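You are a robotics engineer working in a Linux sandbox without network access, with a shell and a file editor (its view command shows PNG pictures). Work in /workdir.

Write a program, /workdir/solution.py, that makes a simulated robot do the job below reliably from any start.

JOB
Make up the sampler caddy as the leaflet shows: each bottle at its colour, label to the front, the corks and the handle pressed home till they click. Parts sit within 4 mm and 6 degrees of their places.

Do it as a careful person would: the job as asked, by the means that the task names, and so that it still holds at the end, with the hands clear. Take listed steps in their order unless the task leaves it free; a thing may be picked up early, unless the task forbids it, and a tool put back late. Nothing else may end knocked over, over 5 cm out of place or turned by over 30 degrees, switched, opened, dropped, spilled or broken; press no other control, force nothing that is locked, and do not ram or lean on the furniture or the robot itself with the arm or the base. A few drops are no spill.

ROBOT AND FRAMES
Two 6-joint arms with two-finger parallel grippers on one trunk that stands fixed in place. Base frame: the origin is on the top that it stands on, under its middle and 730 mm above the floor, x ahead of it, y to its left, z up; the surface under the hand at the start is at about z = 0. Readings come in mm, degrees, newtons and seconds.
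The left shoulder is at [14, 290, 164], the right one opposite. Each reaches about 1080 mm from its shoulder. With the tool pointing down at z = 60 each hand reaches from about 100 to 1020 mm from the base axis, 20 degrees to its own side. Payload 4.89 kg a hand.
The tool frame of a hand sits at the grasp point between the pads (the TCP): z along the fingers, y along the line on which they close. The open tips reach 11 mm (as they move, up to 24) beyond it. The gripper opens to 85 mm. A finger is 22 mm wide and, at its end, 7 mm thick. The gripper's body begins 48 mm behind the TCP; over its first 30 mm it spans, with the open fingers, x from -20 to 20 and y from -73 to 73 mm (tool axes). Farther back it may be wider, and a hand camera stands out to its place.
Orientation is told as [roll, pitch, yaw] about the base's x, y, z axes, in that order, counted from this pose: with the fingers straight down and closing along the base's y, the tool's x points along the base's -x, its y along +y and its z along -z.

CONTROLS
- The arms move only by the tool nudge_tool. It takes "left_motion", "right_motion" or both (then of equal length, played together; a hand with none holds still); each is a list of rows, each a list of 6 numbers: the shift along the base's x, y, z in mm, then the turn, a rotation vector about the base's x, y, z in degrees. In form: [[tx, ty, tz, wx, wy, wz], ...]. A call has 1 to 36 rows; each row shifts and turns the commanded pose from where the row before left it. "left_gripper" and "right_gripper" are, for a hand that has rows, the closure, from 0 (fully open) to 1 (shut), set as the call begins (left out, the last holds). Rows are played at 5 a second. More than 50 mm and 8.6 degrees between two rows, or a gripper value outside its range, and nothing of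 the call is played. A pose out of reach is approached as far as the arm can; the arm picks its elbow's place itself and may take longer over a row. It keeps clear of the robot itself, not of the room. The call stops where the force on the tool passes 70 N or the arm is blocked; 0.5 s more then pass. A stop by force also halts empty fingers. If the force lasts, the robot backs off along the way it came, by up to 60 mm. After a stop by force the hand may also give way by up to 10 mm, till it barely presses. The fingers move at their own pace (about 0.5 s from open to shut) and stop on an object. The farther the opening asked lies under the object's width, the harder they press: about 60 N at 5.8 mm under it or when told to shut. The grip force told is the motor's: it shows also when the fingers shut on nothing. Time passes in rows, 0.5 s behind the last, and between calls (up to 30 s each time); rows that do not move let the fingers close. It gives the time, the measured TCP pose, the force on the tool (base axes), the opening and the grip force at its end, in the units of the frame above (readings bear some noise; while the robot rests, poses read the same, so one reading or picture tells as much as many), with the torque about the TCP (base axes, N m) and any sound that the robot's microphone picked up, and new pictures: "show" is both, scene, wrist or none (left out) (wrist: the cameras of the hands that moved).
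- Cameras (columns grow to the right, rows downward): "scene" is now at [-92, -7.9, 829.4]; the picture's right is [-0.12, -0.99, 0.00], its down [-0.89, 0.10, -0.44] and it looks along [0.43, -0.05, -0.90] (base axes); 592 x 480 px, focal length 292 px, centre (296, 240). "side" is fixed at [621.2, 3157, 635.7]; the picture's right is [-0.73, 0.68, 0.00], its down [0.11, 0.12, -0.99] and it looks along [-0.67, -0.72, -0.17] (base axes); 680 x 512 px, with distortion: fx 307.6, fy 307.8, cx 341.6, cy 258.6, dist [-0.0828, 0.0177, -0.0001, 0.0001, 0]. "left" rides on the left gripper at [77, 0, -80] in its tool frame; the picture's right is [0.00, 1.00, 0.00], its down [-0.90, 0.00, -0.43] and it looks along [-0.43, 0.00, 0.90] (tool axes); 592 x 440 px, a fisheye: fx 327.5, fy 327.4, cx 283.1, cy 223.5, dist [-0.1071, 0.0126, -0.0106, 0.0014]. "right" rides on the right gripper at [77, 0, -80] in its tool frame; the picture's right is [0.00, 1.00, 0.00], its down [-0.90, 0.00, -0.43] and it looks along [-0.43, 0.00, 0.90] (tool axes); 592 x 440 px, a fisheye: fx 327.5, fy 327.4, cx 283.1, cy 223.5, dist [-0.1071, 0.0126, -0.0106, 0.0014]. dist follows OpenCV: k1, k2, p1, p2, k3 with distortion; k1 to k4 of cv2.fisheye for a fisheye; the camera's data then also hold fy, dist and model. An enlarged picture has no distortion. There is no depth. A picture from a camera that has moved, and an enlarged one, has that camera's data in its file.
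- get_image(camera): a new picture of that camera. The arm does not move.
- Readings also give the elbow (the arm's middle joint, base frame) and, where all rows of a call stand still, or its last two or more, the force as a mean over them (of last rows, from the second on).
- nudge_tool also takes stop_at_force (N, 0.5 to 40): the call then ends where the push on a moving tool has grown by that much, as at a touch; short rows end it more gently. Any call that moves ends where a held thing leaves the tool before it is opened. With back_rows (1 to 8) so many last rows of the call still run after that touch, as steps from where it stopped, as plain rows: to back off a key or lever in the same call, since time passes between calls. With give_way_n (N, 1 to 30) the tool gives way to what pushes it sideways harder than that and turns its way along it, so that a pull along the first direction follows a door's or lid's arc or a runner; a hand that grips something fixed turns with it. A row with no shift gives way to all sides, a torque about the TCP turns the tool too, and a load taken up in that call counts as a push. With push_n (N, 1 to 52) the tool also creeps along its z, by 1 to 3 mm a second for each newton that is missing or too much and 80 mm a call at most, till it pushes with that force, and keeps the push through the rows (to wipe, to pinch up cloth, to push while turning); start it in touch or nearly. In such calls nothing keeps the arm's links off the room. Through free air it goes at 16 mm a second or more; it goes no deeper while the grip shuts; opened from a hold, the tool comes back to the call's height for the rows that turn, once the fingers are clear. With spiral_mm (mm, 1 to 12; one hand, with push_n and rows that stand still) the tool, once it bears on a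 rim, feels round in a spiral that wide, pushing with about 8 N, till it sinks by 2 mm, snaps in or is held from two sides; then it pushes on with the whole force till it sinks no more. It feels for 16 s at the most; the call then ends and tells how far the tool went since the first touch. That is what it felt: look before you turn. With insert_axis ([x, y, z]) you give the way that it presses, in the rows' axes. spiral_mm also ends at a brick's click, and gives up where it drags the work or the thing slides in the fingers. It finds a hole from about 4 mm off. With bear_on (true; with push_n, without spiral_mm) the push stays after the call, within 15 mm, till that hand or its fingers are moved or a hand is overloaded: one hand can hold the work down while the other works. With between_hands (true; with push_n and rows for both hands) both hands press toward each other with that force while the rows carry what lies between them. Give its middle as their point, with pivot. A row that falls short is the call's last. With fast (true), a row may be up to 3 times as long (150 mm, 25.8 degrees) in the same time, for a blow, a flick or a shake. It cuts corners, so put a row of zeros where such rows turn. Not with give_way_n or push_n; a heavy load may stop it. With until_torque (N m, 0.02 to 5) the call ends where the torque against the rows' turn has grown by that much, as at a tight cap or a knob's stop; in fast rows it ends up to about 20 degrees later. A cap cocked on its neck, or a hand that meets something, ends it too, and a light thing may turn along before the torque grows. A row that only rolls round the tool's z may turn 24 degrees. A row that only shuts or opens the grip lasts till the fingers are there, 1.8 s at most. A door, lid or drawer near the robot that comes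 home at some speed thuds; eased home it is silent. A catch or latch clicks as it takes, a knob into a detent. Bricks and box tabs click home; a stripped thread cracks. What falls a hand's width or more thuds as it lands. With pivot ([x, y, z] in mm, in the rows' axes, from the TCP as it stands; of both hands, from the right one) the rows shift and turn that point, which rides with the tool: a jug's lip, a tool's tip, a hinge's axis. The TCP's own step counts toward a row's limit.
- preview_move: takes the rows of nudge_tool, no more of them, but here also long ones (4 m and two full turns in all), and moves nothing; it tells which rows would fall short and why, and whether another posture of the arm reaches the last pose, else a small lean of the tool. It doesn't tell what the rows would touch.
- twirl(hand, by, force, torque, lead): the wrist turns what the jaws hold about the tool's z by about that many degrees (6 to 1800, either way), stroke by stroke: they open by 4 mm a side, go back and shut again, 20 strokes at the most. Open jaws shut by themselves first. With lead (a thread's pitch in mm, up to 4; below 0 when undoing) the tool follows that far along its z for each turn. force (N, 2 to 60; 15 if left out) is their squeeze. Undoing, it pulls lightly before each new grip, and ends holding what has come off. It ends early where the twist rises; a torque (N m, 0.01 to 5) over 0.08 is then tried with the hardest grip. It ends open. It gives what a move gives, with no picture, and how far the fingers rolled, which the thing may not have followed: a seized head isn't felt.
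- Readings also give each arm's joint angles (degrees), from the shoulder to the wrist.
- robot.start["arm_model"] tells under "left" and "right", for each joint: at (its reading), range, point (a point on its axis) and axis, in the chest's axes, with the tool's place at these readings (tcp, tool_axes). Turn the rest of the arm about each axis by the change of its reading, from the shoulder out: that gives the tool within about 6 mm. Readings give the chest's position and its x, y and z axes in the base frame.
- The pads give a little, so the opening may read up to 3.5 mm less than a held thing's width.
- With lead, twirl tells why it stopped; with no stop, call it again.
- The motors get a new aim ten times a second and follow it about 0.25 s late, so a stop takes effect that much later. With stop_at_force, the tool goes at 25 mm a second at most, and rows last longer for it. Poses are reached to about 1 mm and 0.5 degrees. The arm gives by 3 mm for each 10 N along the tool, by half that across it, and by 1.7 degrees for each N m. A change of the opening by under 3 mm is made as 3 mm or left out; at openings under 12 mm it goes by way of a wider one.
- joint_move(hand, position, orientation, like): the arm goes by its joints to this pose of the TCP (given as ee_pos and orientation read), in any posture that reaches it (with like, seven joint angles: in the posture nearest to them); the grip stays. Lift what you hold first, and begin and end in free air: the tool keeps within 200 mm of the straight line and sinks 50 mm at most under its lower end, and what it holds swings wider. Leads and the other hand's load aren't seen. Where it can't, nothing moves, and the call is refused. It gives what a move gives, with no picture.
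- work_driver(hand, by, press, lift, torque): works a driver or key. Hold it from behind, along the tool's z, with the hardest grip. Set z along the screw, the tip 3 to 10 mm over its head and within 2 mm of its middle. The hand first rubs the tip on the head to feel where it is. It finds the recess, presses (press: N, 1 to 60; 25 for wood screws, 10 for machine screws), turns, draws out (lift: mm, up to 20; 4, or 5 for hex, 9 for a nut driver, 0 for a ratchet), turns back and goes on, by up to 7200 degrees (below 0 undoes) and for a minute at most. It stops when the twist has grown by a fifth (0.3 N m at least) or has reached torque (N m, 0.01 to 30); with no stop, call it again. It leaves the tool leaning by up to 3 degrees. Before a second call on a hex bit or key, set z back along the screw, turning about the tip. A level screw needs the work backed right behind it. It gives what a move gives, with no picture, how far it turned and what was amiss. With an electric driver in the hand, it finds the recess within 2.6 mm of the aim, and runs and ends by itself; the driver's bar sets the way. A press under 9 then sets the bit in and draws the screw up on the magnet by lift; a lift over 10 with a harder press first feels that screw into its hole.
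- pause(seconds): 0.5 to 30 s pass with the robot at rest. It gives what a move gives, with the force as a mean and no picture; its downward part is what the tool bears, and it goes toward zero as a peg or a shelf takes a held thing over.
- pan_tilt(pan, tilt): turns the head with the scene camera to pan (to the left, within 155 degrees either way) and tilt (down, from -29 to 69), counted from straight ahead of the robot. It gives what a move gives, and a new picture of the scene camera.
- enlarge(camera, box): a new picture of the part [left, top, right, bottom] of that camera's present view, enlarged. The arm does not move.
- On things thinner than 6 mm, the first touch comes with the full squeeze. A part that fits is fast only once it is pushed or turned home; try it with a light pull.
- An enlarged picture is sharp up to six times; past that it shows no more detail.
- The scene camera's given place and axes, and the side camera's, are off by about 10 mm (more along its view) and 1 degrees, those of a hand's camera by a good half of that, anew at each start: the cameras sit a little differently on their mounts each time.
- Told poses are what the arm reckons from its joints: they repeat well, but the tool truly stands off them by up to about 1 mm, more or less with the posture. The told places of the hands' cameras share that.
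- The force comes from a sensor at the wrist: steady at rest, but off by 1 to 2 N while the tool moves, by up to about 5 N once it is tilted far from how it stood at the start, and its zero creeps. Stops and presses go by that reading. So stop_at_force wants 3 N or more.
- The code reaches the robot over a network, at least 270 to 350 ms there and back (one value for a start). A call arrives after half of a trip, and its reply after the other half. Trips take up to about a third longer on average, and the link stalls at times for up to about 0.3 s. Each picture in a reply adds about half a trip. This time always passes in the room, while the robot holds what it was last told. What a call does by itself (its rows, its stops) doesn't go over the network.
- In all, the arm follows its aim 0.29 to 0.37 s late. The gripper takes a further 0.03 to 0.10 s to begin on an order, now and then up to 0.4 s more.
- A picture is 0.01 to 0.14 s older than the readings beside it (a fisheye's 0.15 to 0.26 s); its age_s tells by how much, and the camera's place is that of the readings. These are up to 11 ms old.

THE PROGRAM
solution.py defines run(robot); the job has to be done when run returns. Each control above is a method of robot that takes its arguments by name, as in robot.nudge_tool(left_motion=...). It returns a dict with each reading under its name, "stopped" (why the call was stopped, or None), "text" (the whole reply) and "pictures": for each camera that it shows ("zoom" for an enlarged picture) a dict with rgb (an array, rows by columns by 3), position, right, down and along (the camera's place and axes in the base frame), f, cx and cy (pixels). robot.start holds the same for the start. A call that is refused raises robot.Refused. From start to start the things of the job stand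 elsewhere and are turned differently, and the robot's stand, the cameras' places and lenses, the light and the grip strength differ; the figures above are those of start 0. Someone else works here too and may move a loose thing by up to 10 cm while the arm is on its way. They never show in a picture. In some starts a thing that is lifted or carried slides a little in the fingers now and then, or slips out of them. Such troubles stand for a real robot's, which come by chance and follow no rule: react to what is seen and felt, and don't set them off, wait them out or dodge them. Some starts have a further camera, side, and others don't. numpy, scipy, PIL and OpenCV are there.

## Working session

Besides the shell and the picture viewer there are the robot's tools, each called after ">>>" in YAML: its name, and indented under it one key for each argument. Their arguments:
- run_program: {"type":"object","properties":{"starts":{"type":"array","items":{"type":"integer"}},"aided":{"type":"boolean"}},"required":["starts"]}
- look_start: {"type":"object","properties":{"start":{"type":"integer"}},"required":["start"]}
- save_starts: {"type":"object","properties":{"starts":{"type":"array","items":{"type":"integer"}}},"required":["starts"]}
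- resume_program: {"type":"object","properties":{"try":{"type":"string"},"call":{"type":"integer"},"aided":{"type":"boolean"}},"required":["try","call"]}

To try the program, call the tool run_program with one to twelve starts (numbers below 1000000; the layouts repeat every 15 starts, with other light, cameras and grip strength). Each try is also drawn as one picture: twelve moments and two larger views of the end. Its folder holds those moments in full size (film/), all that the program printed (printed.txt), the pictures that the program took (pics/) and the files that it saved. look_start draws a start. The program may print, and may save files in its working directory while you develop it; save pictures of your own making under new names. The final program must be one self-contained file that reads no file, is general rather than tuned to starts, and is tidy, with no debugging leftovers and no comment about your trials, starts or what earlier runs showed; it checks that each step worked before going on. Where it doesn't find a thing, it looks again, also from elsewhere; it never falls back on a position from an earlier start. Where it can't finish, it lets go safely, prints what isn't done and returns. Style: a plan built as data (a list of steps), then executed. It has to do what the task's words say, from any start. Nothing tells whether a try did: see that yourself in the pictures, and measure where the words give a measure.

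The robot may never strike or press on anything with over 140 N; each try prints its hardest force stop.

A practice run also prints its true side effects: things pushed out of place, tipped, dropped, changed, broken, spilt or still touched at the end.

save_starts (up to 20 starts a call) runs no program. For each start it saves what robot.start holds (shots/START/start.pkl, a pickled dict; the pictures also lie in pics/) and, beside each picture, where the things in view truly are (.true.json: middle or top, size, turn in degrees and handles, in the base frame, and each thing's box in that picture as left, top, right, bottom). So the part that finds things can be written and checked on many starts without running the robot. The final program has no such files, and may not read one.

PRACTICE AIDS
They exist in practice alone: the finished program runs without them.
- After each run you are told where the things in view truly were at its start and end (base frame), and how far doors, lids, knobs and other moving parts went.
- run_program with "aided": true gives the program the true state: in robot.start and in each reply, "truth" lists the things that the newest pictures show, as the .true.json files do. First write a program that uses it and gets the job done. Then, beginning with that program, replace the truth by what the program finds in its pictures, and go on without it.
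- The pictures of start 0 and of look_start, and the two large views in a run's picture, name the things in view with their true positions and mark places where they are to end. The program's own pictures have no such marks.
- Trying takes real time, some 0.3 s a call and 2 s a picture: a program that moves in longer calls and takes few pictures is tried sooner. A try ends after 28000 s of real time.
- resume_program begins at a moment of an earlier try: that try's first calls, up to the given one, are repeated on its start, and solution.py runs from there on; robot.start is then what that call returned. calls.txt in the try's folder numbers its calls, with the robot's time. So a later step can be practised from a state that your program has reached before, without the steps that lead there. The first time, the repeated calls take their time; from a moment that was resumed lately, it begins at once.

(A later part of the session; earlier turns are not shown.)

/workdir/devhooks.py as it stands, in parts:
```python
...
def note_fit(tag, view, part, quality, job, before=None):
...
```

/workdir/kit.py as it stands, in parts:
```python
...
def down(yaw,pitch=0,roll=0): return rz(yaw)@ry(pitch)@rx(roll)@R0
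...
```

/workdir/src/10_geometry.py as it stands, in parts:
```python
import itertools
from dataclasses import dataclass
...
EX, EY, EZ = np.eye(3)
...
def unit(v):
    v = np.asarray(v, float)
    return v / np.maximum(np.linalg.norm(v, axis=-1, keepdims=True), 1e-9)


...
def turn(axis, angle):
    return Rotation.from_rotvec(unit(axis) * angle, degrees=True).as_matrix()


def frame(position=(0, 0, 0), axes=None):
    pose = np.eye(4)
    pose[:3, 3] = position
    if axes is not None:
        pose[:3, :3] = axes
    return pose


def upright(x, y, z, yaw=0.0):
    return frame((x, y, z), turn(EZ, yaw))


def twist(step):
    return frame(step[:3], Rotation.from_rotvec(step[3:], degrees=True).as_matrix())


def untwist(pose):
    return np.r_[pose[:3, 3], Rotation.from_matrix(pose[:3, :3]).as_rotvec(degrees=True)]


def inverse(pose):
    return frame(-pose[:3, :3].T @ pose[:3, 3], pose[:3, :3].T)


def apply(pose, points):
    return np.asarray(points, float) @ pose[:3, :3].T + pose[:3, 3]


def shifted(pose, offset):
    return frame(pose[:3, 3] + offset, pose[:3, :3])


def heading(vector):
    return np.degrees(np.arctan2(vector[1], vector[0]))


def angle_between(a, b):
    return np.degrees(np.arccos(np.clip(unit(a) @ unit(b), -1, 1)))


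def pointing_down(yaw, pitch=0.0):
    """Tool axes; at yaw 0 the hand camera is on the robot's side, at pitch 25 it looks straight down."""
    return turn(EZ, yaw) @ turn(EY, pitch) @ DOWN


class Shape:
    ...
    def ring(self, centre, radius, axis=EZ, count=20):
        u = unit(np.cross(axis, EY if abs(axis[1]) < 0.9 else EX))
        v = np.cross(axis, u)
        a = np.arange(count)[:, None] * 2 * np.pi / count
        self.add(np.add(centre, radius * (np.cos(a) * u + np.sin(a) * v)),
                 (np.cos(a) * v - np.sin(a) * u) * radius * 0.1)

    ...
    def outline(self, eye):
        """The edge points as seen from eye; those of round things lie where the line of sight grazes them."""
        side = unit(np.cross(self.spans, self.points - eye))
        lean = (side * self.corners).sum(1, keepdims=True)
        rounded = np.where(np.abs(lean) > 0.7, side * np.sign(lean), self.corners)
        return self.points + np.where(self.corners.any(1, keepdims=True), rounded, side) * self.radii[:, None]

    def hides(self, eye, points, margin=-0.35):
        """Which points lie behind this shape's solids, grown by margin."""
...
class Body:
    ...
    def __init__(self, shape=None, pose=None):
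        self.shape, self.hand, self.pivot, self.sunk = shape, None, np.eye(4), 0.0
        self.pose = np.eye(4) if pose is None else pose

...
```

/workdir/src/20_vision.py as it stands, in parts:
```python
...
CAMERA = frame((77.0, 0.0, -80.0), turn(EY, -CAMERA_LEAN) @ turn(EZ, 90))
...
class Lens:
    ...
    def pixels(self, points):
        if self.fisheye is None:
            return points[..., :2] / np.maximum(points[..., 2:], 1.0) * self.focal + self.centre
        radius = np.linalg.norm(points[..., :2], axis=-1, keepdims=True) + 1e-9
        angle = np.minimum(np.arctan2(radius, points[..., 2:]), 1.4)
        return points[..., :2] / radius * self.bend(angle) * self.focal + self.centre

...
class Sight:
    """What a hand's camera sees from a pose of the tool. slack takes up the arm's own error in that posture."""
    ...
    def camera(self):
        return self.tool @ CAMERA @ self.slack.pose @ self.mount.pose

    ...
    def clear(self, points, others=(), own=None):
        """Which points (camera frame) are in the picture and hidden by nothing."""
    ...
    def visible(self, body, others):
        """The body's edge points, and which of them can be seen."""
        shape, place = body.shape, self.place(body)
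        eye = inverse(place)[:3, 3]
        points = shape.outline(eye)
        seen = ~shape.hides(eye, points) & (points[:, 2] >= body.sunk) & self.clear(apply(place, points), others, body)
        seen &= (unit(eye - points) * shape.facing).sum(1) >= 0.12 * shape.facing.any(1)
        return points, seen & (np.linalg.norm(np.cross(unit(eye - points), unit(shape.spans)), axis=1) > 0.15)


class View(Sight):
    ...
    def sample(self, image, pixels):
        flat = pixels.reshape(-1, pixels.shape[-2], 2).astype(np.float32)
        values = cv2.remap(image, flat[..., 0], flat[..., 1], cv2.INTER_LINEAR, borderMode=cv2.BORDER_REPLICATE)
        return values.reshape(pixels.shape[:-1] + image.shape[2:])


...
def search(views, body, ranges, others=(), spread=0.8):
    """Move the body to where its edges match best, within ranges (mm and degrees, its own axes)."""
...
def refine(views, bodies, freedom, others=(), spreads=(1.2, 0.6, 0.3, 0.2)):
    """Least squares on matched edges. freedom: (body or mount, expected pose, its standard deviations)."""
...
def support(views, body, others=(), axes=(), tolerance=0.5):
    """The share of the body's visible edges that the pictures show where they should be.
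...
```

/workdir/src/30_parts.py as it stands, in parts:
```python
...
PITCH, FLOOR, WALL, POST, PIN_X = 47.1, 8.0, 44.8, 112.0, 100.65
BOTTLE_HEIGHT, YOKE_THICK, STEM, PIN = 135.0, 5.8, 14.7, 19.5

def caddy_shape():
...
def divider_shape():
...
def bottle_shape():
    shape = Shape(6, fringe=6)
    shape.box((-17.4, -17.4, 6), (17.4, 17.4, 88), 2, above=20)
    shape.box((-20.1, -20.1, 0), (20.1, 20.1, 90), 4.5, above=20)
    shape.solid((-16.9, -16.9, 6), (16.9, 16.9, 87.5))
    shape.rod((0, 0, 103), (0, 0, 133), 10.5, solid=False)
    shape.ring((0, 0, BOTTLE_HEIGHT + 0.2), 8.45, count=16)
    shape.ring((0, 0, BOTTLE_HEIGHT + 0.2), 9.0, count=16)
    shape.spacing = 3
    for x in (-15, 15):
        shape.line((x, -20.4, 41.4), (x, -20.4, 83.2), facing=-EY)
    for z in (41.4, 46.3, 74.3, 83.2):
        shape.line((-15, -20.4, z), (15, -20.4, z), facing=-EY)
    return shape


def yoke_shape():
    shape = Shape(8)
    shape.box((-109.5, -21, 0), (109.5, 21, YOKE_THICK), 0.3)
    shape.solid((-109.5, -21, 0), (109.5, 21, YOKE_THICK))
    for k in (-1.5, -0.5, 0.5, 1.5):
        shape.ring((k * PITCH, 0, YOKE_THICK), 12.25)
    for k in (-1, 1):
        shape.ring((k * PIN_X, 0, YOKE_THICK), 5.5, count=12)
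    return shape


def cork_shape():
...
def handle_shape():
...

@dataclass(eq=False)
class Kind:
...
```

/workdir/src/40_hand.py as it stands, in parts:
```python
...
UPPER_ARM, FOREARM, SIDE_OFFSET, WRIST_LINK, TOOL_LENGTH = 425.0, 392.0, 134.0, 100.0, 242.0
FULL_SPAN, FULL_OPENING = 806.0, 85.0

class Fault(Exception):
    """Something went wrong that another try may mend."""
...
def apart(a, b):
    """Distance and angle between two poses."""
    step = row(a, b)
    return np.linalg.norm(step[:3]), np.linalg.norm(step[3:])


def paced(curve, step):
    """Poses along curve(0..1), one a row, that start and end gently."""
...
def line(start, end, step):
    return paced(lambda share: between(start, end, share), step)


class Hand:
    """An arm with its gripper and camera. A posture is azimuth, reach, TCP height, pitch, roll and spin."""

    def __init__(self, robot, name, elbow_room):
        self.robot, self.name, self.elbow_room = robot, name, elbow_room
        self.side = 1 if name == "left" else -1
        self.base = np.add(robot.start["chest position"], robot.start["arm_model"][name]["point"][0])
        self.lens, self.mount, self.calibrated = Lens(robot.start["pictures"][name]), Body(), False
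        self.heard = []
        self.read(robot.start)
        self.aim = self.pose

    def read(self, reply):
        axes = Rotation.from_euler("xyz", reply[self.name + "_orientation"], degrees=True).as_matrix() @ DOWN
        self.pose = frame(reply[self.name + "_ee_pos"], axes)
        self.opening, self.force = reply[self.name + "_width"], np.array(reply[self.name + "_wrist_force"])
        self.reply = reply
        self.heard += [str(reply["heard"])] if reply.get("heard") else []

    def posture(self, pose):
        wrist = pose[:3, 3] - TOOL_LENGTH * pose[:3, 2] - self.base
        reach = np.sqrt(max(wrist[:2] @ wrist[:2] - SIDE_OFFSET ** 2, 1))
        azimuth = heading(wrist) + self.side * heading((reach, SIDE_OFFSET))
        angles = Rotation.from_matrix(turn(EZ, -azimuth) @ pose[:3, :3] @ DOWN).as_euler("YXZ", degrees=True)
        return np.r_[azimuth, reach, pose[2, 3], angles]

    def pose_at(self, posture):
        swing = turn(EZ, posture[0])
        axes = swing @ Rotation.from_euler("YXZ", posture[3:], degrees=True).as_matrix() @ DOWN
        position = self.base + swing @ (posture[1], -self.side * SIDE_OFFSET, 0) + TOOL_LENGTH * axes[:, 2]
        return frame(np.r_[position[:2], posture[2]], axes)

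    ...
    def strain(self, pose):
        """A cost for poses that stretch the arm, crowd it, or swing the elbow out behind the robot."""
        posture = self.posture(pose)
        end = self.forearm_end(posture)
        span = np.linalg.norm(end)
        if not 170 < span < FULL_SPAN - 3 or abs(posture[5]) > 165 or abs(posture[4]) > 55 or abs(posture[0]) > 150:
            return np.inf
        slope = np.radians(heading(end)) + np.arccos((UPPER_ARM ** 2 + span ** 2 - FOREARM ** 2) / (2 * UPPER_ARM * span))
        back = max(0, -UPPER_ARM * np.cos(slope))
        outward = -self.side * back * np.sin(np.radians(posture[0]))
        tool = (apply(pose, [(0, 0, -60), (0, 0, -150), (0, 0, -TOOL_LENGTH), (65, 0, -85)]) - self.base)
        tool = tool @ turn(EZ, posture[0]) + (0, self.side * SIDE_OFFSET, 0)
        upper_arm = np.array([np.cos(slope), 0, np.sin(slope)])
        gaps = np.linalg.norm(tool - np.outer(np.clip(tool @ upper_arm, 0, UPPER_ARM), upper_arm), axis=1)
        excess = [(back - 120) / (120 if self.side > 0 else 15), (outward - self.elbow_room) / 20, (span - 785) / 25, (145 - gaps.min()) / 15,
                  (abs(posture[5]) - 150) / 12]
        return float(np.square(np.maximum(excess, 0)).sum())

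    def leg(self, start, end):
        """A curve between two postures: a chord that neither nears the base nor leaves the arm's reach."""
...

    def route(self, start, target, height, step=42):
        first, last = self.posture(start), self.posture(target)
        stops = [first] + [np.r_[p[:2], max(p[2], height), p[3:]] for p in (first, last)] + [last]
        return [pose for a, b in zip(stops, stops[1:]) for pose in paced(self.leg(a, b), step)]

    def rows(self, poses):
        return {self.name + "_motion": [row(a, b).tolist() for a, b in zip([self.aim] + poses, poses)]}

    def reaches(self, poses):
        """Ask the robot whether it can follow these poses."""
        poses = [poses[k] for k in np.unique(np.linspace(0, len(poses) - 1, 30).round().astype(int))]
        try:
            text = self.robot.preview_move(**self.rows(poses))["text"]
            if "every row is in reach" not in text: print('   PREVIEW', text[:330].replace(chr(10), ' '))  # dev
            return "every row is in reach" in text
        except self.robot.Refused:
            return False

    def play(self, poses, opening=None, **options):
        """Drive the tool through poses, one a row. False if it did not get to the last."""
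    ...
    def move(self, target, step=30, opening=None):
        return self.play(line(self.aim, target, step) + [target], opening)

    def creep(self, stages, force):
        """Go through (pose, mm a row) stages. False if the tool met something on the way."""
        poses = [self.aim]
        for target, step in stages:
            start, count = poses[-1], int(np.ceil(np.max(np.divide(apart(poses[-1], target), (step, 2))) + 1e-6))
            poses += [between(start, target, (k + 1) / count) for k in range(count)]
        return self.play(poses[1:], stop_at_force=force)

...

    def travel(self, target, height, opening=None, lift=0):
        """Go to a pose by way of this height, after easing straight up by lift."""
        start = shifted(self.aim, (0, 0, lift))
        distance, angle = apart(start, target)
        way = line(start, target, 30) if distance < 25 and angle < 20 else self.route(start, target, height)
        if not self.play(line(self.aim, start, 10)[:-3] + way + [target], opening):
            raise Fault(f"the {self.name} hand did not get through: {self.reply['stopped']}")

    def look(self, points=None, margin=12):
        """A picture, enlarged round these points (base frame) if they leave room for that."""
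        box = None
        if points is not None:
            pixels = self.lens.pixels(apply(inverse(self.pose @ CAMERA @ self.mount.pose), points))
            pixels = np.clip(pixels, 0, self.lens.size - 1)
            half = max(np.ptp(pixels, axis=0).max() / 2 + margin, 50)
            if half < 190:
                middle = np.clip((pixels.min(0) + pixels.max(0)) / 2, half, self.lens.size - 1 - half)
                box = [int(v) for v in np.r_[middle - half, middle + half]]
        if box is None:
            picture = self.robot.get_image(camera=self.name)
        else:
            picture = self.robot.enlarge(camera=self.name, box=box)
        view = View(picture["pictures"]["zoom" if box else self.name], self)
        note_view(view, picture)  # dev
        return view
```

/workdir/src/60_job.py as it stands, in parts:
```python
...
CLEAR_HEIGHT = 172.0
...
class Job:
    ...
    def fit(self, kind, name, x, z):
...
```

```bash
cd /workdir && mkdir -p old && cp -r src old/src_v3 && python3 - <<'EOF'
p='/workdir/src/30_parts.py'; s=open(p).read()
s=s[:s.index('@dataclass(eq=False)')]
s=s.replace("BOTTLE_HEIGHT, YOKE_THICK, STEM, PIN = 135.0, 5.8, 14.7, 19.5","BOTTLE_HEIGHT, SHOULDER, YOKE_THICK, STEM, PIN, BOARD = 135.0, 88.0, 5.8, 14.7, 19.5, 8.0\nCELLS = [k * PITCH for k in (-1.5, -0.5, 0.5, 1.5)]")
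s=s.replace("(17.4, 17.4, 88), 2","(17.4, 17.4, SHOULDER), 2").replace("""    for k in (-1.5, -0.5, 0.5, 1.5):
        shape.ring((k * PITCH, 0, YOKE_THICK), 12.25)""","""    for x in CELLS:
        shape.ring((x, 0, YOKE_THICK), 12.25)""")
s+='''def lattice(xs, ys, zs):
    return np.array(list(itertools.product(xs, ys, zs)), float)


def standing(*heights):
    return [upright(0, 0, height) for height in heights]


def fallen(axis, angle, height):
    return [frame((0, 0, height + ground), turn(axis, angle)) for ground in (0, BOARD)]


@dataclass(eq=False)
class Kind:
    """What all parts of one kind share, in a part's own frame."""
    shape: Shape
    height: float
    cores: np.ndarray       # points that show its colour
    stances: list           # the ways it may rest; it is laid out in the first
    racked: float = 0.0     # how much of it its rack hides
    prints: tuple = ()      # patches of its front, each in another colour than the next
    sides: tuple = ()       # turns that bring another side, alike but for the print, to the front
    symmetry: tuple = (0,)  # turns that leave it the same
    entry: float = 0.0      # the height over the table at which it enters its seat
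    grip: tuple = ()        # standing: its width, the height of the finger tips, the tool's yaws
    side_grip: tuple = ()   # fallen: its width, the place of the pads, the tool's yaws


AROUND = tuple(range(0, 360, 30))
CADDY = Kind(caddy_shape(), POST, lattice((-104, -97, 97, 104), (-25.5, 25.5), (POST,)), standing(0),
             prints=[lattice((x - 12, x + 12), (-30,), (19, 24, 29)) for x in CELLS], sides=(0, 180))
DIVIDER = Kind(divider_shape(), 58.0, lattice((0,), (-18, 0, 18), (55,)),
               standing(BOARD, 0) + fallen(EY, 90, 2.5), racked=16.0, symmetry=(0, 180), entry=WALL,
               grip=(5.0, 45.0, (90, -90)), side_grip=(48.0, (0, 0, 46), (0, 180)))
BOTTLE = Kind(bottle_shape(), BOTTLE_HEIGHT, lattice((-13, 13), (-13, -6, 6, 13), (82,)),
              standing(BOARD, 0) + fallen(EX, 90, 20.1), sides=(0, 90, 180, 270), entry=66.0,
              prints=[lattice((-10, 0, 10), (-20.4,), (78, 79.5)), lattice((-11, 11), (-20.4,), (57, 63, 69)),
                      lattice((-2, 0, 2), (-20.4,), (60, 62, 64))],
              grip=(21.0, 107.0, (90, 70, 110, 45, 135)), side_grip=(40.2, (0, 0, 62), (0, 90, 180, 270)))
YOKE = Kind(yoke_shape(), YOKE_THICK, lattice((-90, -PITCH, 0, PITCH, 90), (-14, 0, 14), (YOKE_THICK,)),
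            standing(16, 0, BOARD), symmetry=(0, 180), entry=FLOOR + BOTTLE_HEIGHT, grip=(42.0, -3.0, (0, 180)))
CORK = Kind(cork_shape(), 27.0, lattice((-7, 7), (-7, 7), (24,)),
            standing(9.3, 0, BOARD) + fallen(EX, 90, 14.4) + fallen(EX, 180, 27), racked=STEM - 0.5, symmetry=AROUND,
            entry=FLOOR + BOTTLE_HEIGHT, grip=(28.6, STEM + 1.5, AROUND), side_grip=(28.6, (0, 0, 20), AROUND))
HANDLE = Kind(handle_shape(), 104.5, lattice((-38, -19, 0, 19, 38), (0,), (90.5, 98.5)),
              standing(8.5) + fallen(EX, 90, 9), racked=PIN - 0.5, symmetry=(0, 180), entry=POST + YOKE_THICK,
              grip=(19.8, 82.5, (0, 180)), side_grip=(7.7, (PIN_X, 0, 62), (90, -90)))

# name: kind, count, palest and deepest shade as (red - green, yellow - blue) in log units against the table
KIT = {
    "caddy": (CADDY, 1, (-0.2, -0.55), (-0.9, -1.42)),
    "yoke": (YOKE, 1, (0.14, 0.85), (0.19, 1.5)),
    "handle": (HANDLE, 1, (0.2, 0.19), (0.48, 0.66)),
    "lemon bottle": (BOTTLE, 1, (0.01, 0.2), (0.03, 0.9)),
    "pistachio bottle": (BOTTLE, 1, (-0.05, 0.11), (-0.16, 0.33)),
    "aniseed bottle": (BOTTLE, 1, (-0.12, -0.12), (-0.65, -0.58)),
    "melon bottle": (BOTTLE, 1, (0.22, 0.32), (0.5, 0.98)),
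    "cork": (CORK, 4, (0.15, 0.12), (0.4, 0.48)),
    "divider": (DIVIDER, 3, (0.12, 0.27), (0.29, 0.6)),
}


class Part(Body):
    """A part at rest (fits turn it about level axes), held, or in its seat (a pose in the caddy's frame)."""

    def __init__(self, name, pose, stance=None):
        self.name, self.kind = name, KIT[name][0]
        super().__init__(self.kind.shape, pose)
        self.seat, self.home, self.width, self.missing, self.clicked = None, pose, 0.0, False, False
        self.blank = bool(self.kind.sides)
        if stance is not None:
            self.pivot = frame((0, 0, self.kind.height / 2), stance[:3, :3].T)
            self.sunk = self.kind.racked * (stance is self.kind.stances[0])

    def hold(self, hand, pose):
        """From now on the pose counts from this hand's tool frame, and fits turn it about the pads' middle."""
        self.hand, self.pose, self.pivot, self.sunk = hand, pose, inverse(pose) @ frame((0, 0, 12)), 0.0
        hand.load = self

    def leave(self, pose):
        self.hand.load = None
        self.hand, self.pose, self.pivot = None, pose, np.eye(4)

    def world(self):
        return self.pose if self.hand is None else self.hand.pose @ self.pose

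    def points(self):
        return apply(self.world(), self.shape.points)

    def middle(self):
        return apply(self.world(), (0, 0, self.kind.height / 2))

    def stands(self):
        return self.world()[2, 2] > 0.9
'''
open(p,'w').write(s)

p='/workdir/src/10_geometry.py'; s=open(p).read()
s=s.replace("""        self.shape, self.hand, self.pivot, self.sunk = shape, None, np.eye(4), 0.0
""","""        self.shape, self.hand, self.pivot = shape, None, np.eye(4)
        self.sunk, self.blank = 0.0, False
""")
open(p,'w').write(s)

p='/workdir/src/20_vision.py'; s=open(p).read()
s=s.replace("""        seen &= (unit(eye - points) * shape.facing).sum(1) >= 0.12 * shape.facing.any(1)
""","""        seen &= ~shape.facing.any(1) | ((unit(eye - points) * shape.facing).sum(1) > 0.12) & (not body.blank)
""")
open(p,'w').write(s)

p='/workdir/src/40_hand.py'; s=open(p).read()
s=s.replace("FULL_SPAN, FULL_OPENING = 806.0, 85.0","FULL_SPAN, FULL_OPENING, CLEAR_HEIGHT, OVER_LEAFLET = 806.0, 85.0, 172.0, 280.0\nHAND_CORNERS = np.vstack([lattice((-11, 11), (-20, 20), (24,)), lattice((-45, 102), (-45, 45), (-60, -115))])")
s=s.replace("""    def __init__(self, robot, name, elbow_room):
        self.robot, self.name, self.elbow_room = robot, name, elbow_room
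        self.side = 1 if name == "left" else -1
""","""    def __init__(self, robot, name):
        self.robot, self.name, self.side = robot, name, 1 if name == "left" else -1
        self.elbow_back, self.elbow_out, self.handicap = (120, 150, 0) if name == "left" else (15, 25, 6)
""").replace("        self.heard = []\n","        self.heard, self.load, self.clearance = [], None, CLEAR_HEIGHT\n")
s=s.replace("""        slope = np.radians(heading(end)) + np.arccos((UPPER_ARM ** 2 + span ** 2 - FOREARM ** 2) / (2 * UPPER_ARM * span))
""","""        bend = np.arccos((UPPER_ARM ** 2 + span ** 2 - FOREARM ** 2) / (2 * UPPER_ARM * span))
        slope = np.radians(heading(end)) + bend
""")
s=s.replace("""        excess = [(back - 120) / (120 if self.side > 0 else 15), (outward - self.elbow_room) / 20, (span - 785) / 25, (145 - gaps.min()) / 15,
                  (abs(posture[5]) - 150) / 12]
""","""        excess = [(back - 120) / self.elbow_back, (outward - self.elbow_out) / 20, (span - 785) / 25,
                  (145 - gaps.min()) / 15, (abs(posture[5]) - 150) / 12]
""")
a=s.index("    def route("); b=s.index("    def rows(")
s=s[:a]+'''    def safe_height(self, pose, load=None):
        """The TCP's height at which the hand, so turned, and its load (points, tool frame) pass over all parts."""
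        if load is None:
            load = np.zeros((1, 3)) if self.load is None else apply(self.load.pose, self.load.shape.points)
        return self.clearance - (np.vstack([HAND_CORNERS, load]) @ pose[2, :3]).min()

    def route(self, start, target, load=None):
        """Poses, one a row: up, across and down."""
        distance, angle = apart(start, target)
        if distance < 25 and angle < 20:
            return line(start, target, 30) + [target]
        height = max(max(self.safe_height(pose, load), min(pose[2, 3], OVER_LEAFLET)) for pose in (start, target))
        first, last = self.posture(start), self.posture(target)
        stops = [first] + [np.r_[p[:2], max(p[2], height), p[3:]] for p in (first, last)] + [last]
        return [pose for a, b in zip(stops, stops[1:]) for pose in paced(self.leg(a, b), 42)] + [target]

'''+s[b:]
s=s.replace("len(poses) - 1, 30)","len(poses) - 1, 36)")
a=s.index("    def travel("); b=s.index("    def look(")
s=s[:a]+'''    def rise(self, distance):
        self.move(shifted(self.aim, (0, 0, max(distance, 0))), 10)

    def travel(self, target, opening=None, lift=0):
        """Go to a pose over the tops of the parts, after easing straight up by lift."""
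        start = shifted(self.aim, (0, 0, lift))
        if not self.play(line(self.aim, start, 10)[:-3] + self.route(start, target), opening):
            raise Fault(f"the {self.name} hand did not get through: {self.reply['stopped']}")

    def travel_to_any(self, poses, opening=None, lift=0):
        """Go to the first of these poses that the robot says it can reach."""
        for pose in poses:
            if self.strain(pose) < np.inf and self.reaches(self.route(shifted(self.aim, (0, 0, lift)), pose)):
                return self.travel(pose, opening, lift)
        raise Fault(f"the {self.name} hand cannot get there")

    def approach(self, target, opening=None, lift=0):
        """Travel to above a pose and feel the way down to it. False if something is in the way."""
        drop = max(0, self.safe_height(target) - target[2, 3])
        self.travel(shifted(target, (0, 0, drop)), opening, lift)
        return drop == 0 or self.creep([(target, 5), (target, 5)], 5)

'''+s[b:]
open(p,'w').write(s)
EOF
cat > src/50_find.py <<'EOF'


# ---------------------------------------------------------------- finding parts

CELL = 2.0
BARE_TABLE = ((-0.01, -0.04), (0.02, 0.06))


def chroma(logs):
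    red, green, blue = np.moveaxis(logs, -1, 0)
    return np.stack([red - green, (red + green) / 2 - blue], -1)


def hue(shade):
    """Grows from red by way of yellow and green to blue."""
    return heading(shade) % 360


def white_of(images):
    """The colour cast: the commonest shade near grey, which is the table's."""
    shades, white = np.vstack([image[60:280:3, 120:470:3].reshape(-1, 2) for image in images]), np.zeros(2)
    for radius in (0.25, 0.2, 0.15, 0.1, 0.1, 0.1):
        distances = np.linalg.norm(shades - white, axis=1)
        white = np.median(shades[distances <= max(radius, distances.min())], axis=0)
    return white


def likeness(shades, tint):
    """From 0 to 1, how near white-balanced shades are to those between a tint's palest and deepest."""
    (pale, deep), shades = np.multiply(tint, (2, 1)), shades * (2, 1)
    share = np.clip((shades - pale) @ (deep - pale) / np.square(deep - pale).sum(), 0, 1)
    nearest = pale + share[..., None] * (deep - pale)
    miss = np.linalg.norm(shades - nearest, axis=-1) / (0.035 + 0.065 * np.linalg.norm(nearest, axis=-1))
    return (1 / (1 + miss ** 4)).astype(np.float32)


def uncovered(view):
    """A mask of the pixels that show the room rather than the gripper."""
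    mask = view.lens.inside(np.dstack(np.meshgrid(*map(np.arange, view.lens.size))), 6).astype(np.float32)
    back = inverse(CAMERA @ view.mount.pose)
    for low, high in view.gripper.boxes:
        corners = view.lens.pixels(apply(back, lattice(*zip(low - 2, high + 2))))
        cv2.fillConvexPoly(mask, cv2.convexHull(np.clip(corners, -3000, 3000).astype(np.int32)), 0)
    return mask


class TopView:
    """Whole pictures merged into maps of level planes; only what lies in such a plane is sharp in its map."""

    def __init__(self, views, low, high):
        self.views, self.low = views, np.array(low, float)
        xs, ys = (np.arange(a, b, 5 * CELL) + 2 * CELL for a, b in zip(low, high))
        self.grid = lattice(xs, ys, (0,)).reshape(len(xs), len(ys), 3)
        self.masks = [uncovered(view) for view in views]
        shades = [chroma(np.log(cv2.GaussianBlur(view.rgb, (0, 0), 1).astype(np.float32) + 4)) for view in views]
        self.shades = np.array(shades) - white_of(shades)

    def merge(self, height, images, convert):
        total, weights = 0, 0.03
        for view, mask, image in zip(self.views, self.masks, images):
            local = apply(inverse(view.camera()), self.grid + height * EZ)
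            steep = ((view.camera()[2, 3] - height) / np.linalg.norm(local, axis=2)) ** 3
            maps = cv2.resize(np.dstack([view.lens.pixels(local), steep]), None, fx=5, fy=5)
            weight = view.sample(mask, maps[..., :2]) * maps[..., 2]
            total, weights = total + weight * convert(view.sample(image, maps[..., :2])), weights + weight
        return total / weights

    def paint(self, height, tint):
        return self.merge(height, likeness(self.shades, tint), lambda image: image)

    def edges(self, height):
        """Complex numbers: their angle is twice that of the edge's normal, their size is its distinctness."""
        def field(image):
            slope = cv2.Scharr(image, -1, 0, 1, scale=1 / 32) + 1j * cv2.Scharr(image, -1, 1, 0, scale=1 / 32)
            return np.square(slope).sum(2) / (np.square(np.abs(slope)).sum(2) + 0.04 ** 2)
        return self.merge(height, [view.log for view in self.views], field)

    def bare_spots(self):
        bare = cv2.blur(self.paint(0, BARE_TABLE), (41, 41))[::20, ::20]
        return self.low + np.argwhere(bare > 0.8) * 20 * CELL

    def candidates(self, name, stance, count):
        """The likeliest poses, well apart, of a part that rests in this stance, each with its score."""
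        def gather(image, cells, offsets):
            steps = np.rint(offsets[:, :2] / CELL).astype(int)
            return image[tuple(np.clip(cells[:, k, None] + steps[:, k], 0, image.shape[k] - 1) for k in (0, 1))]

        kind, _, *tint = KIT[name]
        stance = shifted(stance, apply(stance, kind.cores[0]) * (-1, -1, 0))
        shape, eye = kind.shape, apply(inverse(stance), (0, 0, 5000))
        points, spans = shape.outline(eye), unit(shape.spans) @ stance[:3, :3].T
        level = ~shape.hides(eye, points) & (np.abs(spans[:, 2]) < 0.4) & ~shape.facing.any(1)
        points, spans, cores = apply(stance, points[level]), spans[level], apply(stance, kind.cores)
        storeys = np.round(points[:, 2] / 8)
        layers = [(self.edges(points[layer, 2].mean()), points[layer], spans[layer])
                  for layer in storeys == np.unique(storeys)[:, None] if layer.mean() > 0.08]
        paint = self.paint(cores[:, 2].mean(), tint)
        cells = np.argwhere(cv2.dilate(paint, np.ones((5, 5))) > 0.4)
        yaws = np.arange(0, 180 if stance[2, 2] > 0.9 else 360, np.degrees(3.5 / np.abs(points[:, :2]).max()))
        best, turns = np.zeros(len(cells)), np.zeros(len(cells))
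        for yaw in yaws:
            axes = turn(EZ, yaw).T
            colour = gather(paint, cells, cores @ axes).mean(1)
            good = np.flatnonzero(colour > 0.3)
            score = sum((gather(field, cells[good], at @ axes) @ np.conj(np.square(along @ axes @ (1j, -1, 0)))).real
                        for field, at, along in layers)
            score *= np.minimum(colour[good], 0.8) / sum(len(at) for _, at, _ in layers)
            turns[good[score > best[good]]] = yaw
            best[good] = np.maximum(best[good], score)
        middle = apply(stance, (0, 0, kind.height / 2)) @ (1, 1j, 0)
        middles, found = cells @ (CELL, CELL * 1j) + middle * np.exp(1j * np.radians(turns)), []
        while len(found) < count and best.max(initial=0) > 0.08:
            k = best.argmax()
            found.append((best[k], upright(*(self.low + cells[k] * CELL), 0, turns[k]) @ stance))
            best[np.abs(middles - middles[k]) < 12] = 0
        return found


def print_detail(sight, part, side, others):
    """Pixels for each mm of this side's print; 0 if it is turned away or hidden."""
    place, points = sight.place(part) @ upright(0, 0, 0, side), np.vstack(part.kind.prints)
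    ray = inverse(place)[:3, 3] - points.mean(0)
    if -unit(ray)[1] < 0.2 or not sight.clear(apply(place, points), others, part).all():
        return 0.0
    return -unit(ray)[1] * sight.lens.focal[0] / np.linalg.norm(ray)


def print_colours(view, part, side):
    place = view.place(part) @ upright(0, 0, 0, side)
    return np.array([view.sample(view.log, view.lens.pixels(apply(place, patch))).mean(0) for patch in part.kind.prints])


def print_contrast(view, part, side):
    return float(np.linalg.norm(np.diff(print_colours(view, part, side), axis=0), axis=1).min())


def bottle_spin(view, bottle):
    """By how much a held bottle is turned about its axis from its pose, going by its shoulder's front edge."""
    strip = lattice(np.linspace(-14, 14, 29), np.arange(-20.5, -14, 0.12), (SHOULDER,)).reshape(29, -1, 3)
    strip = strip[view.clear(apply(view.place(bottle), strip[:, 27]))]
    if len(strip) < 15:
        return 0.0
    spins, sharpness = np.arange(-15, 15.1, 0.5), []
    for spin in spins:
        image = view.sample(view.log, view.lens.pixels(apply(view.place(bottle) @ upright(0, 0, 0, spin), strip)))
        sharpness.append(np.square(np.diff(image.mean(0), axis=0)).sum())
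    spin = spins[np.argmax(sharpness)]
    return spin if abs(spin) > 1.2 and max(sharpness) > 2.6 * np.median(sharpness) else 0.0
EOF
cat > src/55_scene.py <<'EOF'


# ---------------------------------------------------------------- what is where

TABLE = ((0, -560), (620, 560))
SURVEY = [  # the camera's aim on the table, its distance, the tool's yaw and pitch
    ((270, 130), 440, 0, 30), ((280, 290), 420, 55, -3), ((280, 290), 400, 130, -3), ((330, -60), 440, -20, 10),
    ((320, -270), 400, -90, 0), ((320, -330), 380, -30, 0), ((320, -330), 380, -130, 0)]
CALIBRATION = [(-130, 230, (0, 10, 20)), (-45, 310, (25, 15, 35)), (40, 220, (-10, 5, 20)), (125, 250, (15, 0, 30))]
PRINTED = 0.2


def camera_at(target, distance, yaw, pitch):
    """The tool pose at which the camera looks at target from that distance."""
    axes = pointing_down(yaw, pitch)
    return frame(target - axes @ (CAMERA[:3, 3] + distance * CAMERA[:3, 2]), axes)


class Scene:
    """Finds the parts with the hands' cameras and keeps track of them. One hand works at a time."""

    def __init__(self, robot):
        self.robot, self.hands, self.hand = robot, [Hand(robot, "left"), Hand(robot, "right")], None
        self.parts, self.caddy, self.bottle_for = [], None, {}
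        self.overview, self.surveys, self.bare, self.refuted = [], 0, [], []

    def known(self):
        return [part for part in self.parts if not part.missing]

    def park(self, hand):
        hand.travel(hand.pose_at(np.array([-5.0 * hand.side, 400, 600, 0, 0, 0])))

    def use(self, hand):
        if self.hand is not hand:
            self.park(self.hands[hand is self.hands[0]])
            self.hand = hand

    def free_opening(self):
        return FULL_OPENING if self.hand.load is None else None

    def survey(self):
        """Whole pictures of the table, from other sides each time."""
        self.use(self.hands[0])
        views, swing = [], (0, 25, -25)[self.surveys % 3]
        self.surveys += 1
        for spot, distance, yaw, pitch in SURVEY:
            poses = [camera_at(np.r_[spot, 0], distance, yaw + change, pitch) for change in (swing, 0, -swing - 15)]
            poses = [shifted(pose, (0, 0, max(0, self.hand.safe_height(pose) - pose[2, 3]))) for pose in poses]
            with contextlib.suppress(Fault):
                self.hand.travel_to_any([pose for pose in poses if self.hand.strain(pose) < 5], self.free_opening())
                views.append(self.hand.look())
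        if not views:
            raise Fault("the table cannot be looked at")
        return views

    def look_from_best(self, middle, distance, worth, points=None):
        """A picture of a spot from the reachable tool pose that is worth most."""
        hand, options = self.hand, []
        for extra, yaw, pitch in itertools.product((0, 70, 140), AROUND, (-20, -5, 10, 25, 45, 60)):
            pose = camera_at(middle, distance + extra, yaw, pitch)
            corners = apply(pose, np.vstack([HAND_CORNERS, -TOOL_LENGTH * EZ]))
            over_leaflet = (corners[:, 0] < 430) | (corners[:, 2] > OVER_LEAFLET)
            if pose[2, 3] >= hand.safe_height(pose) and over_leaflet.all() and hand.strain(pose) < 12:
                way = np.abs(hand.posture(pose) - hand.posture(hand.pose)) @ (6, 1, 1, 2, 2, 2) / 1000
                options.append((hand.strain(pose) + way - worth(pose), pose))
        hand.travel_to_any([pose for _, pose in sorted(options, key=lambda pair: pair[0])[:12]], self.free_opening())
        return hand.look(points, 20)

    def look_round(self, middle, distance, points=None):
        """Three pictures of a spot, from well apart."""
        views = []

        def worth(pose):
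            ray = (pose @ CAMERA)[:3, 3] - middle
            novelty = min([40] + [angle_between(ray, view.camera()[:3, 3] - middle) for view in views])
            return novelty / 5 - abs(angle_between(ray, EZ) - 22) / 12 - np.linalg.norm(ray) / 150

        for _ in range(3):
            views.append(self.look_from_best(middle, distance, worth, points))
        return views

    def spot(self, top, name, stances, count):
        """The parts of this name that a top view suggests, beside those known; the likeliest first."""
        twins, found = [part.middle() for part in self.known() if part.name == name and part.hand is None], []
        for stance in stances:
            for score, pose in top.candidates(name, stance, count + len(twins) + 2):
                part = Part(name, pose, stance)
                spin = 160 / np.abs(part.shape.points - (0, 0, part.kind.height / 2)).max()
                search(top.views, part, [3, 3, 0, 0, 0, spin], self.known(), 1.0)
                refine(top.views, [part], [(part, part.pose, [2, 2, 0.3, 0.05, 0.05, spin])], self.known(), (1.2, 0.7))
                doubts = sum(other == name and np.linalg.norm(at - part.middle()) < 10 for other, at in self.refuted)
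                found.append((score * support(top.views, part, self.known(), (0, 1), 1.0) * 0.5 ** doubts, part))
        chosen = []
        for merit, part in sorted(found, key=lambda pair: -pair[0]):
            others = twins + [other.middle() for other in chosen if other.stands() == part.stands()]
            if merit > 0.03 and all(np.linalg.norm(part.middle() - other) > 27 for other in others):
                print('   spot', name, '%.3f' % merit, part.middle(), part.pose[2, 2:], note_error(part, top.views))  # dev
                chosen.append(part)
        return chosen[:count]

    def inspect(self, part):
        """Measure a part's whole pose from close by. False if it is not there after all."""
        views = self.look_round(part.middle(), 230, part.points())
        tilt = 1 if part.stands() else 6
        search(views, part, [4, 4, 5, tilt, tilt, 4], self.known())
        refine(views, [part], [(part, part.pose, [3, 3, 3, tilt / 2, tilt / 2, 3])], self.known(), (2, 1.2, 0.6, 0.3, 0.2))
        quality = support(views, part, self.known(), (0, 1), 0.7)
        note_fit('inspect', views[-1], part, quality, self)  # dev
        if quality < 0.5:
            self.refuted.append((part.name, part.middle()))
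        return quality >= 0.5

    def seek(self, name, near, stances):
        """Look for a part round where it was, then all over the table."""
        if not self.hand.calibrated:
            self.use(self.hands[0])
        for place in ([] if near is None else [near[:2]]) + [None]:
            if place is None:
                top = TopView(self.survey(), *TABLE)
            else:
                top = TopView(self.look_round(np.r_[place, 0], 370), place - 230, place + 230)
            for part in self.spot(top, name, stances, 2):
                if self.inspect(part):
                    part.home = part.pose
                    self.parts.append(part)
                    return part
        raise Fault(f"the {name} cannot be found")

    def fetch(self, name, stances=()):
        """A loose part of this name, its place known."""
        loose = [part for part in self.parts if part.name == name and part.seat is None]
        missing = [part for part in loose if part.missing]
        if loose and not missing:
            return loose[0]
        found = self.seek(name, missing[0].middle() if missing else None, KIT[name][0].stances + list(stances))
        self.parts = [part for part in self.parts if part not in missing[:1]]
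        return found

    def lose(self, part, why):
        part.missing = True
        raise Fault(f"the {part.name} {why}")

    def find_front(self, part):
        """Turn a part's pose so that its printed side is in front. Gives a close picture of that side."""
        def odds(side):
            detail, view = max(((print_detail(view, part, side, self.known()), view) for view in self.overview),
                               key=lambda pair: pair[0])
            return print_contrast(view, part, side) if detail > 0.2 else PRINTED / 2

        def worth(pose):
            return 30 * min(print_detail(Sight(self.hand, pose, self.hand.lens), part, side, self.known()), 0.6)

        print('   odds', part.name, np.array([odds(side) for side in part.kind.sides]))  # dev
        for side in sorted(part.kind.sides, key=odds, reverse=True):
            view = self.look_from_best(part.middle(), 240, worth, part.points())
            if not self.fit_resting(view, part, 5, 0.5):
                self.lose(part, "is not where it was")
            print('   side', side, '%.2f %.2f' % (print_detail(view, part, side, self.known()), print_contrast(view, part, side)))  # dev
            if print_detail(view, part, side, self.known()) > 0.3 and print_contrast(view, part, side) > PRINTED:
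                part.pose, part.blank = part.pose @ upright(0, 0, 0, side), False
                note_fit('front', view, part, 0, self)  # dev
                return view
        self.lose(part, "shows no print")

    def calibrate(self, hand):
        """Measure how the camera sits on the hand, from pictures of the caddy at several turns of the wrist."""
        self.use(hand)
        caddy, views = self.caddy, []
        middle = apply(caddy.pose, (0, 0, 60))
        azimuth, before = hand.posture(camera_at(middle, 250, 0, 0))[0], caddy.pose
        for spin, distance, pitches in CALIBRATION:
            poses = [camera_at(middle, distance + extra, azimuth + spin, pitch) for extra in (0, 60) for pitch in pitches]
            poses = [pose for pose in poses if pose[2, 3] > hand.safe_height(pose) - 10]
            with contextlib.suppress(Fault):
                hand.travel_to_any(sorted(poses, key=lambda pose: round(min(hand.strain(pose), 99))), FULL_OPENING)
                views.append(hand.look(caddy.points(), 25))
        freedom = [(caddy, caddy.pose, [5, 5, 0.2, 0.05, 0.05, 2]), (hand.mount, np.eye(4), [5, 5, 5, 0.6, 0.6, 0.6])]
        freedom += [(view.slack, np.eye(4), [0.3, 0.3, 0.3, 0.05, 0.05, 0.05]) for view in views]
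        refine(views, [caddy], freedom, self.known(), (7, 5, 4, 3, 2, 1, 0.5, 0.3, 0.2))
        print('mount', untwist(hand.mount.pose), np.array([support([v], caddy, self.known(), (0, 1)) for v in views]))  # dev
        if len(views) < 3 or min(support([view], caddy, self.known(), (0, 1)) for view in views) < 0.55:
            hand.mount.pose, caddy.pose = np.eye(4), before
            hand.handicap *= 3
            self.lose(caddy, "does not look the same from all sides")
        hand.calibrated = True
        self.overview += views
        self.follow_caddy()

    def find_caddy(self):
        self.parts, self.overview = [], self.survey()
        self.parts = self.spot(TopView(self.overview, *TABLE), "caddy", CADDY.stances, 1)
        if not self.parts:
            raise Fault("the caddy cannot be found")
        self.caddy = self.parts[0]
        self.calibrate(self.hand)

    def read_colours(self):
        """Find the caddy's front, and match the bottles to the fields of its strip in the order of their hues."""
        self.regain_caddy()
        hues = [hue(shade) for shade in chroma(print_colours(self.find_front(self.caddy), self.caddy, 0))]
        bottles = sorted((name for name in KIT if KIT[name][0] is BOTTLE), key=lambda name: hue(KIT[name][3]))
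        self.bottle_for = {CELLS[k]: name for k, name in zip(np.argsort(hues), bottles)}
        print('   hues', np.array(hues), self.bottle_for)  # dev

    def take_stock(self):
        top = TopView([view for view in self.overview if view.lens.fisheye is not None], *TABLE)
        self.bare = top.bare_spots()
        for name, (kind, count, *_) in KIT.items():
            if kind is not CADDY:
                self.parts += self.spot(top, name, kind.stances[:1], count)

    def regain_caddy(self):
        """If the caddy has gone missing, find it again, with all that is in it."""
        if self.caddy.missing:
            before, blank, hand = self.caddy.pose, self.caddy.blank, self.hand
            inside = [part for part in self.parts if part.seat is not None]
            for part in inside:
                part.missing = True
            self.caddy = self.fetch("caddy")
            if self.caddy.pose[:3, 0] @ before[:3, 0] < 0:
                self.caddy.pose = self.caddy.pose @ upright(0, 0, 0, 180)
            for part in inside:
                part.missing = False
            self.follow_caddy()
            if not blank:
                try:
                    self.find_front(self.caddy)
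                finally:
                    self.caddy.blank = False
                self.follow_caddy()
            if hand.load is not None:
                self.use(hand)

    def follow_caddy(self):
        for part in self.parts:
            if part.seat is not None:
                part.pose = self.caddy.pose @ part.seat

    def best_fit(self, view, part, poses, sigma, axes, spreads=(0.8, 0.4, 0.25)):
        """Leave a part at that one of these poses which the picture bears out best; the first has a head start."""
        fits = []
        for pose in poses:
            part.pose = pose
            refine([view], [part], [(part, pose, sigma)], self.known(), spreads)
            fits.append((support([view], part, self.known(), axes), part.pose))
        quality, part.pose = fits[int(np.argmax([fit[0] + 0.1 * (k == 0) for k, fit in enumerate(fits)]))]
        if len(poses) > 2: print('     fits', ' '.join('%02d' % (100 * f[0]) for f in fits))  # dev
        return quality

    def fit_resting(self, view, part, reach, needed):
        """Correct a resting part's place by up to reach. False if the picture does not show it there."""
        before, spin = part.pose, 0 if part.kind is CORK and part.stands() else reach * 0.6
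        search([view], part, [reach, reach, 0, 0, 0, spin], self.known())
        freedom = [(part, part.pose, [3, 3, 0.1, 0.03, 0.03, 0.01 + spin]),
                   (view.slack, np.eye(4), [0.05, 0.05, 0.4, 0.02, 0.02, 0.02])]
        refine([view], [part], freedom, self.known())
        quality = support([view], part, self.known())
        note_fit('rest', view, part, quality, self, before)  # dev
        if quality < needed:
            part.pose = before
        return quality >= needed

    def track_caddy(self, view, reach):
        """Keep to the caddy's pose unless the picture shows that it has moved. False if it is not seen nearby."""
        caddy, before = self.caddy, self.caddy.pose
        search([view], caddy, [reach, reach, 0, 0, 0, reach * 0.6], self.known())
        self.best_fit(view, caddy, [before, caddy.pose], [0.6, 0.6, 0.1, 0.03, 0.03, 0.4], (0, 1), (1.2, 0.6, 0.3, 0.2))
        self.follow_caddy()
        yokes = [part for part in self.parts if part.kind is YOKE and part.seat is not None]
        quality = max([support([view], caddy, self.known())]
                      + [support([view], yoke, self.known(), tolerance=1) for yoke in yokes])
        note_fit('track', view, caddy, quality, self, before)  # dev
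        if quality < 0.6:
            caddy.pose = before
            self.follow_caddy()
        return quality >= 0.6

    def fit_held(self, view, part, knocked=False):
        """Keep to the pose that a part was taken in, unless the picture shows that it has slid or turned."""
        before, hand = part.pose, part.hand
        sigma = [0.35, 0.5, 0.35, 0.7, 0.3, 1]
        if part.kind is BOTTLE and part.stands() and not part.blank:
            part.hold(hand, part.pose @ upright(0, 0, 0, bottle_spin(view, part)))
        if part.kind is HANDLE:
            legs = [apply(part.world(), [(x, -22, PIN), (x, 22, PIN)]) for x in (-PIN_X, PIN_X)]
            close = hand.look(max(legs, key=lambda leg: leg[0] @ hand.pose[:3, 0]), 10)
            rolls = [before @ part.pivot @ twist([0, 0, 0, roll, 0, 0]) @ inverse(part.pivot)
                     for roll in sorted(range(-12, 13), key=abs)]
            self.best_fit(close, part, rolls, [0.35, 0.5, 0.35, 0.5, 0.3, 0.5], (3,))
            note_fit('roll', close, part, 0, self, before)  # dev
            sigma[3] = 0.3
        drops = [shifted(part.pose, -drop * view.tool[2, :3]) for drop in np.arange(0, 25, 1.5)]
        quality = self.best_fit(view, part, drops, sigma, (0, 2, 4))
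        part.hold(hand, part.pose)
        if knocked or quality < 0.45:
            poses = [part.pose]
            for start in (before, part.pose):
                part.pose = start
                search([view], part, [5, 0.6, 5, 1, 12, 2], self.known())
                refine([view], [part], [(part, part.pose, [2, 0.4, 2, 0.5, 2, 1])], self.known())
                poses.append(part.pose)
            quality = self.best_fit(view, part, poses, sigma, (0, 2, 4))
            part.hold(hand, part.pose)
        note_fit('held', view, part, quality, self, before)  # dev
EOF
sed -i 's/^import itertools$/import contextlib\nimport itertools/' src/10_geometry.py
python3 - <<'EOF'
import pickle,glob,numpy as np
Q={}
for f in glob.glob('/workdir/runs/01[12]_*/log.pkl'):
    for x in pickle.load(open(f,'rb'))['fits']: Q.setdefault((x['tag'],x['name'].split()[-1]),[]).append(x['q'])
for k in sorted(Q): print(k,len(Q[k]),np.percentile(Q[k],[0,3,10,50]).round(2))
EOF
```

```text
('held', 'bottle') 114 [0.58 0.64 0.74 0.87]
('held', 'cork') 105 [0.6  0.66 0.75 0.96]
('held', 'divider') 117 [0.56 0.78 0.86 0.98]
('held', 'handle') 29 [0.46 0.51 0.53 0.74]
('held', 'yoke') 24 [0.71 0.73 0.79 0.93]
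('placed', 'bottle') 51 [0.3  0.33 0.39 0.48]
('placed', 'cork') 44 [0.56 0.62 0.66 0.79]
('placed', 'divider') 47 [0.71 0.73 0.75 0.9 ]
('placed', 'handle') 10 [0.42 0.52 0.74 0.85]
('placed', 'yoke') 12 [0.91 0.92 0.93 0.96]
('rest', 'bottle') 55 [0.8  0.83 0.88 0.94]
('rest', 'caddy') 458 [0.24 0.64 0.78 0.89]
('rest', 'cork') 46 [0.96 0.97 0.99 1.  ]
('rest', 'divider') 50 [0.82 0.88 0.93 0.96]
('rest', 'handle') 10 [0.77 0.79 0.86 0.89]
('rest', 'yoke') 12 [0.96 0.97 0.99 1.  ]
('roll', 'handle') 19 [0. 0. 0. 0.]
```

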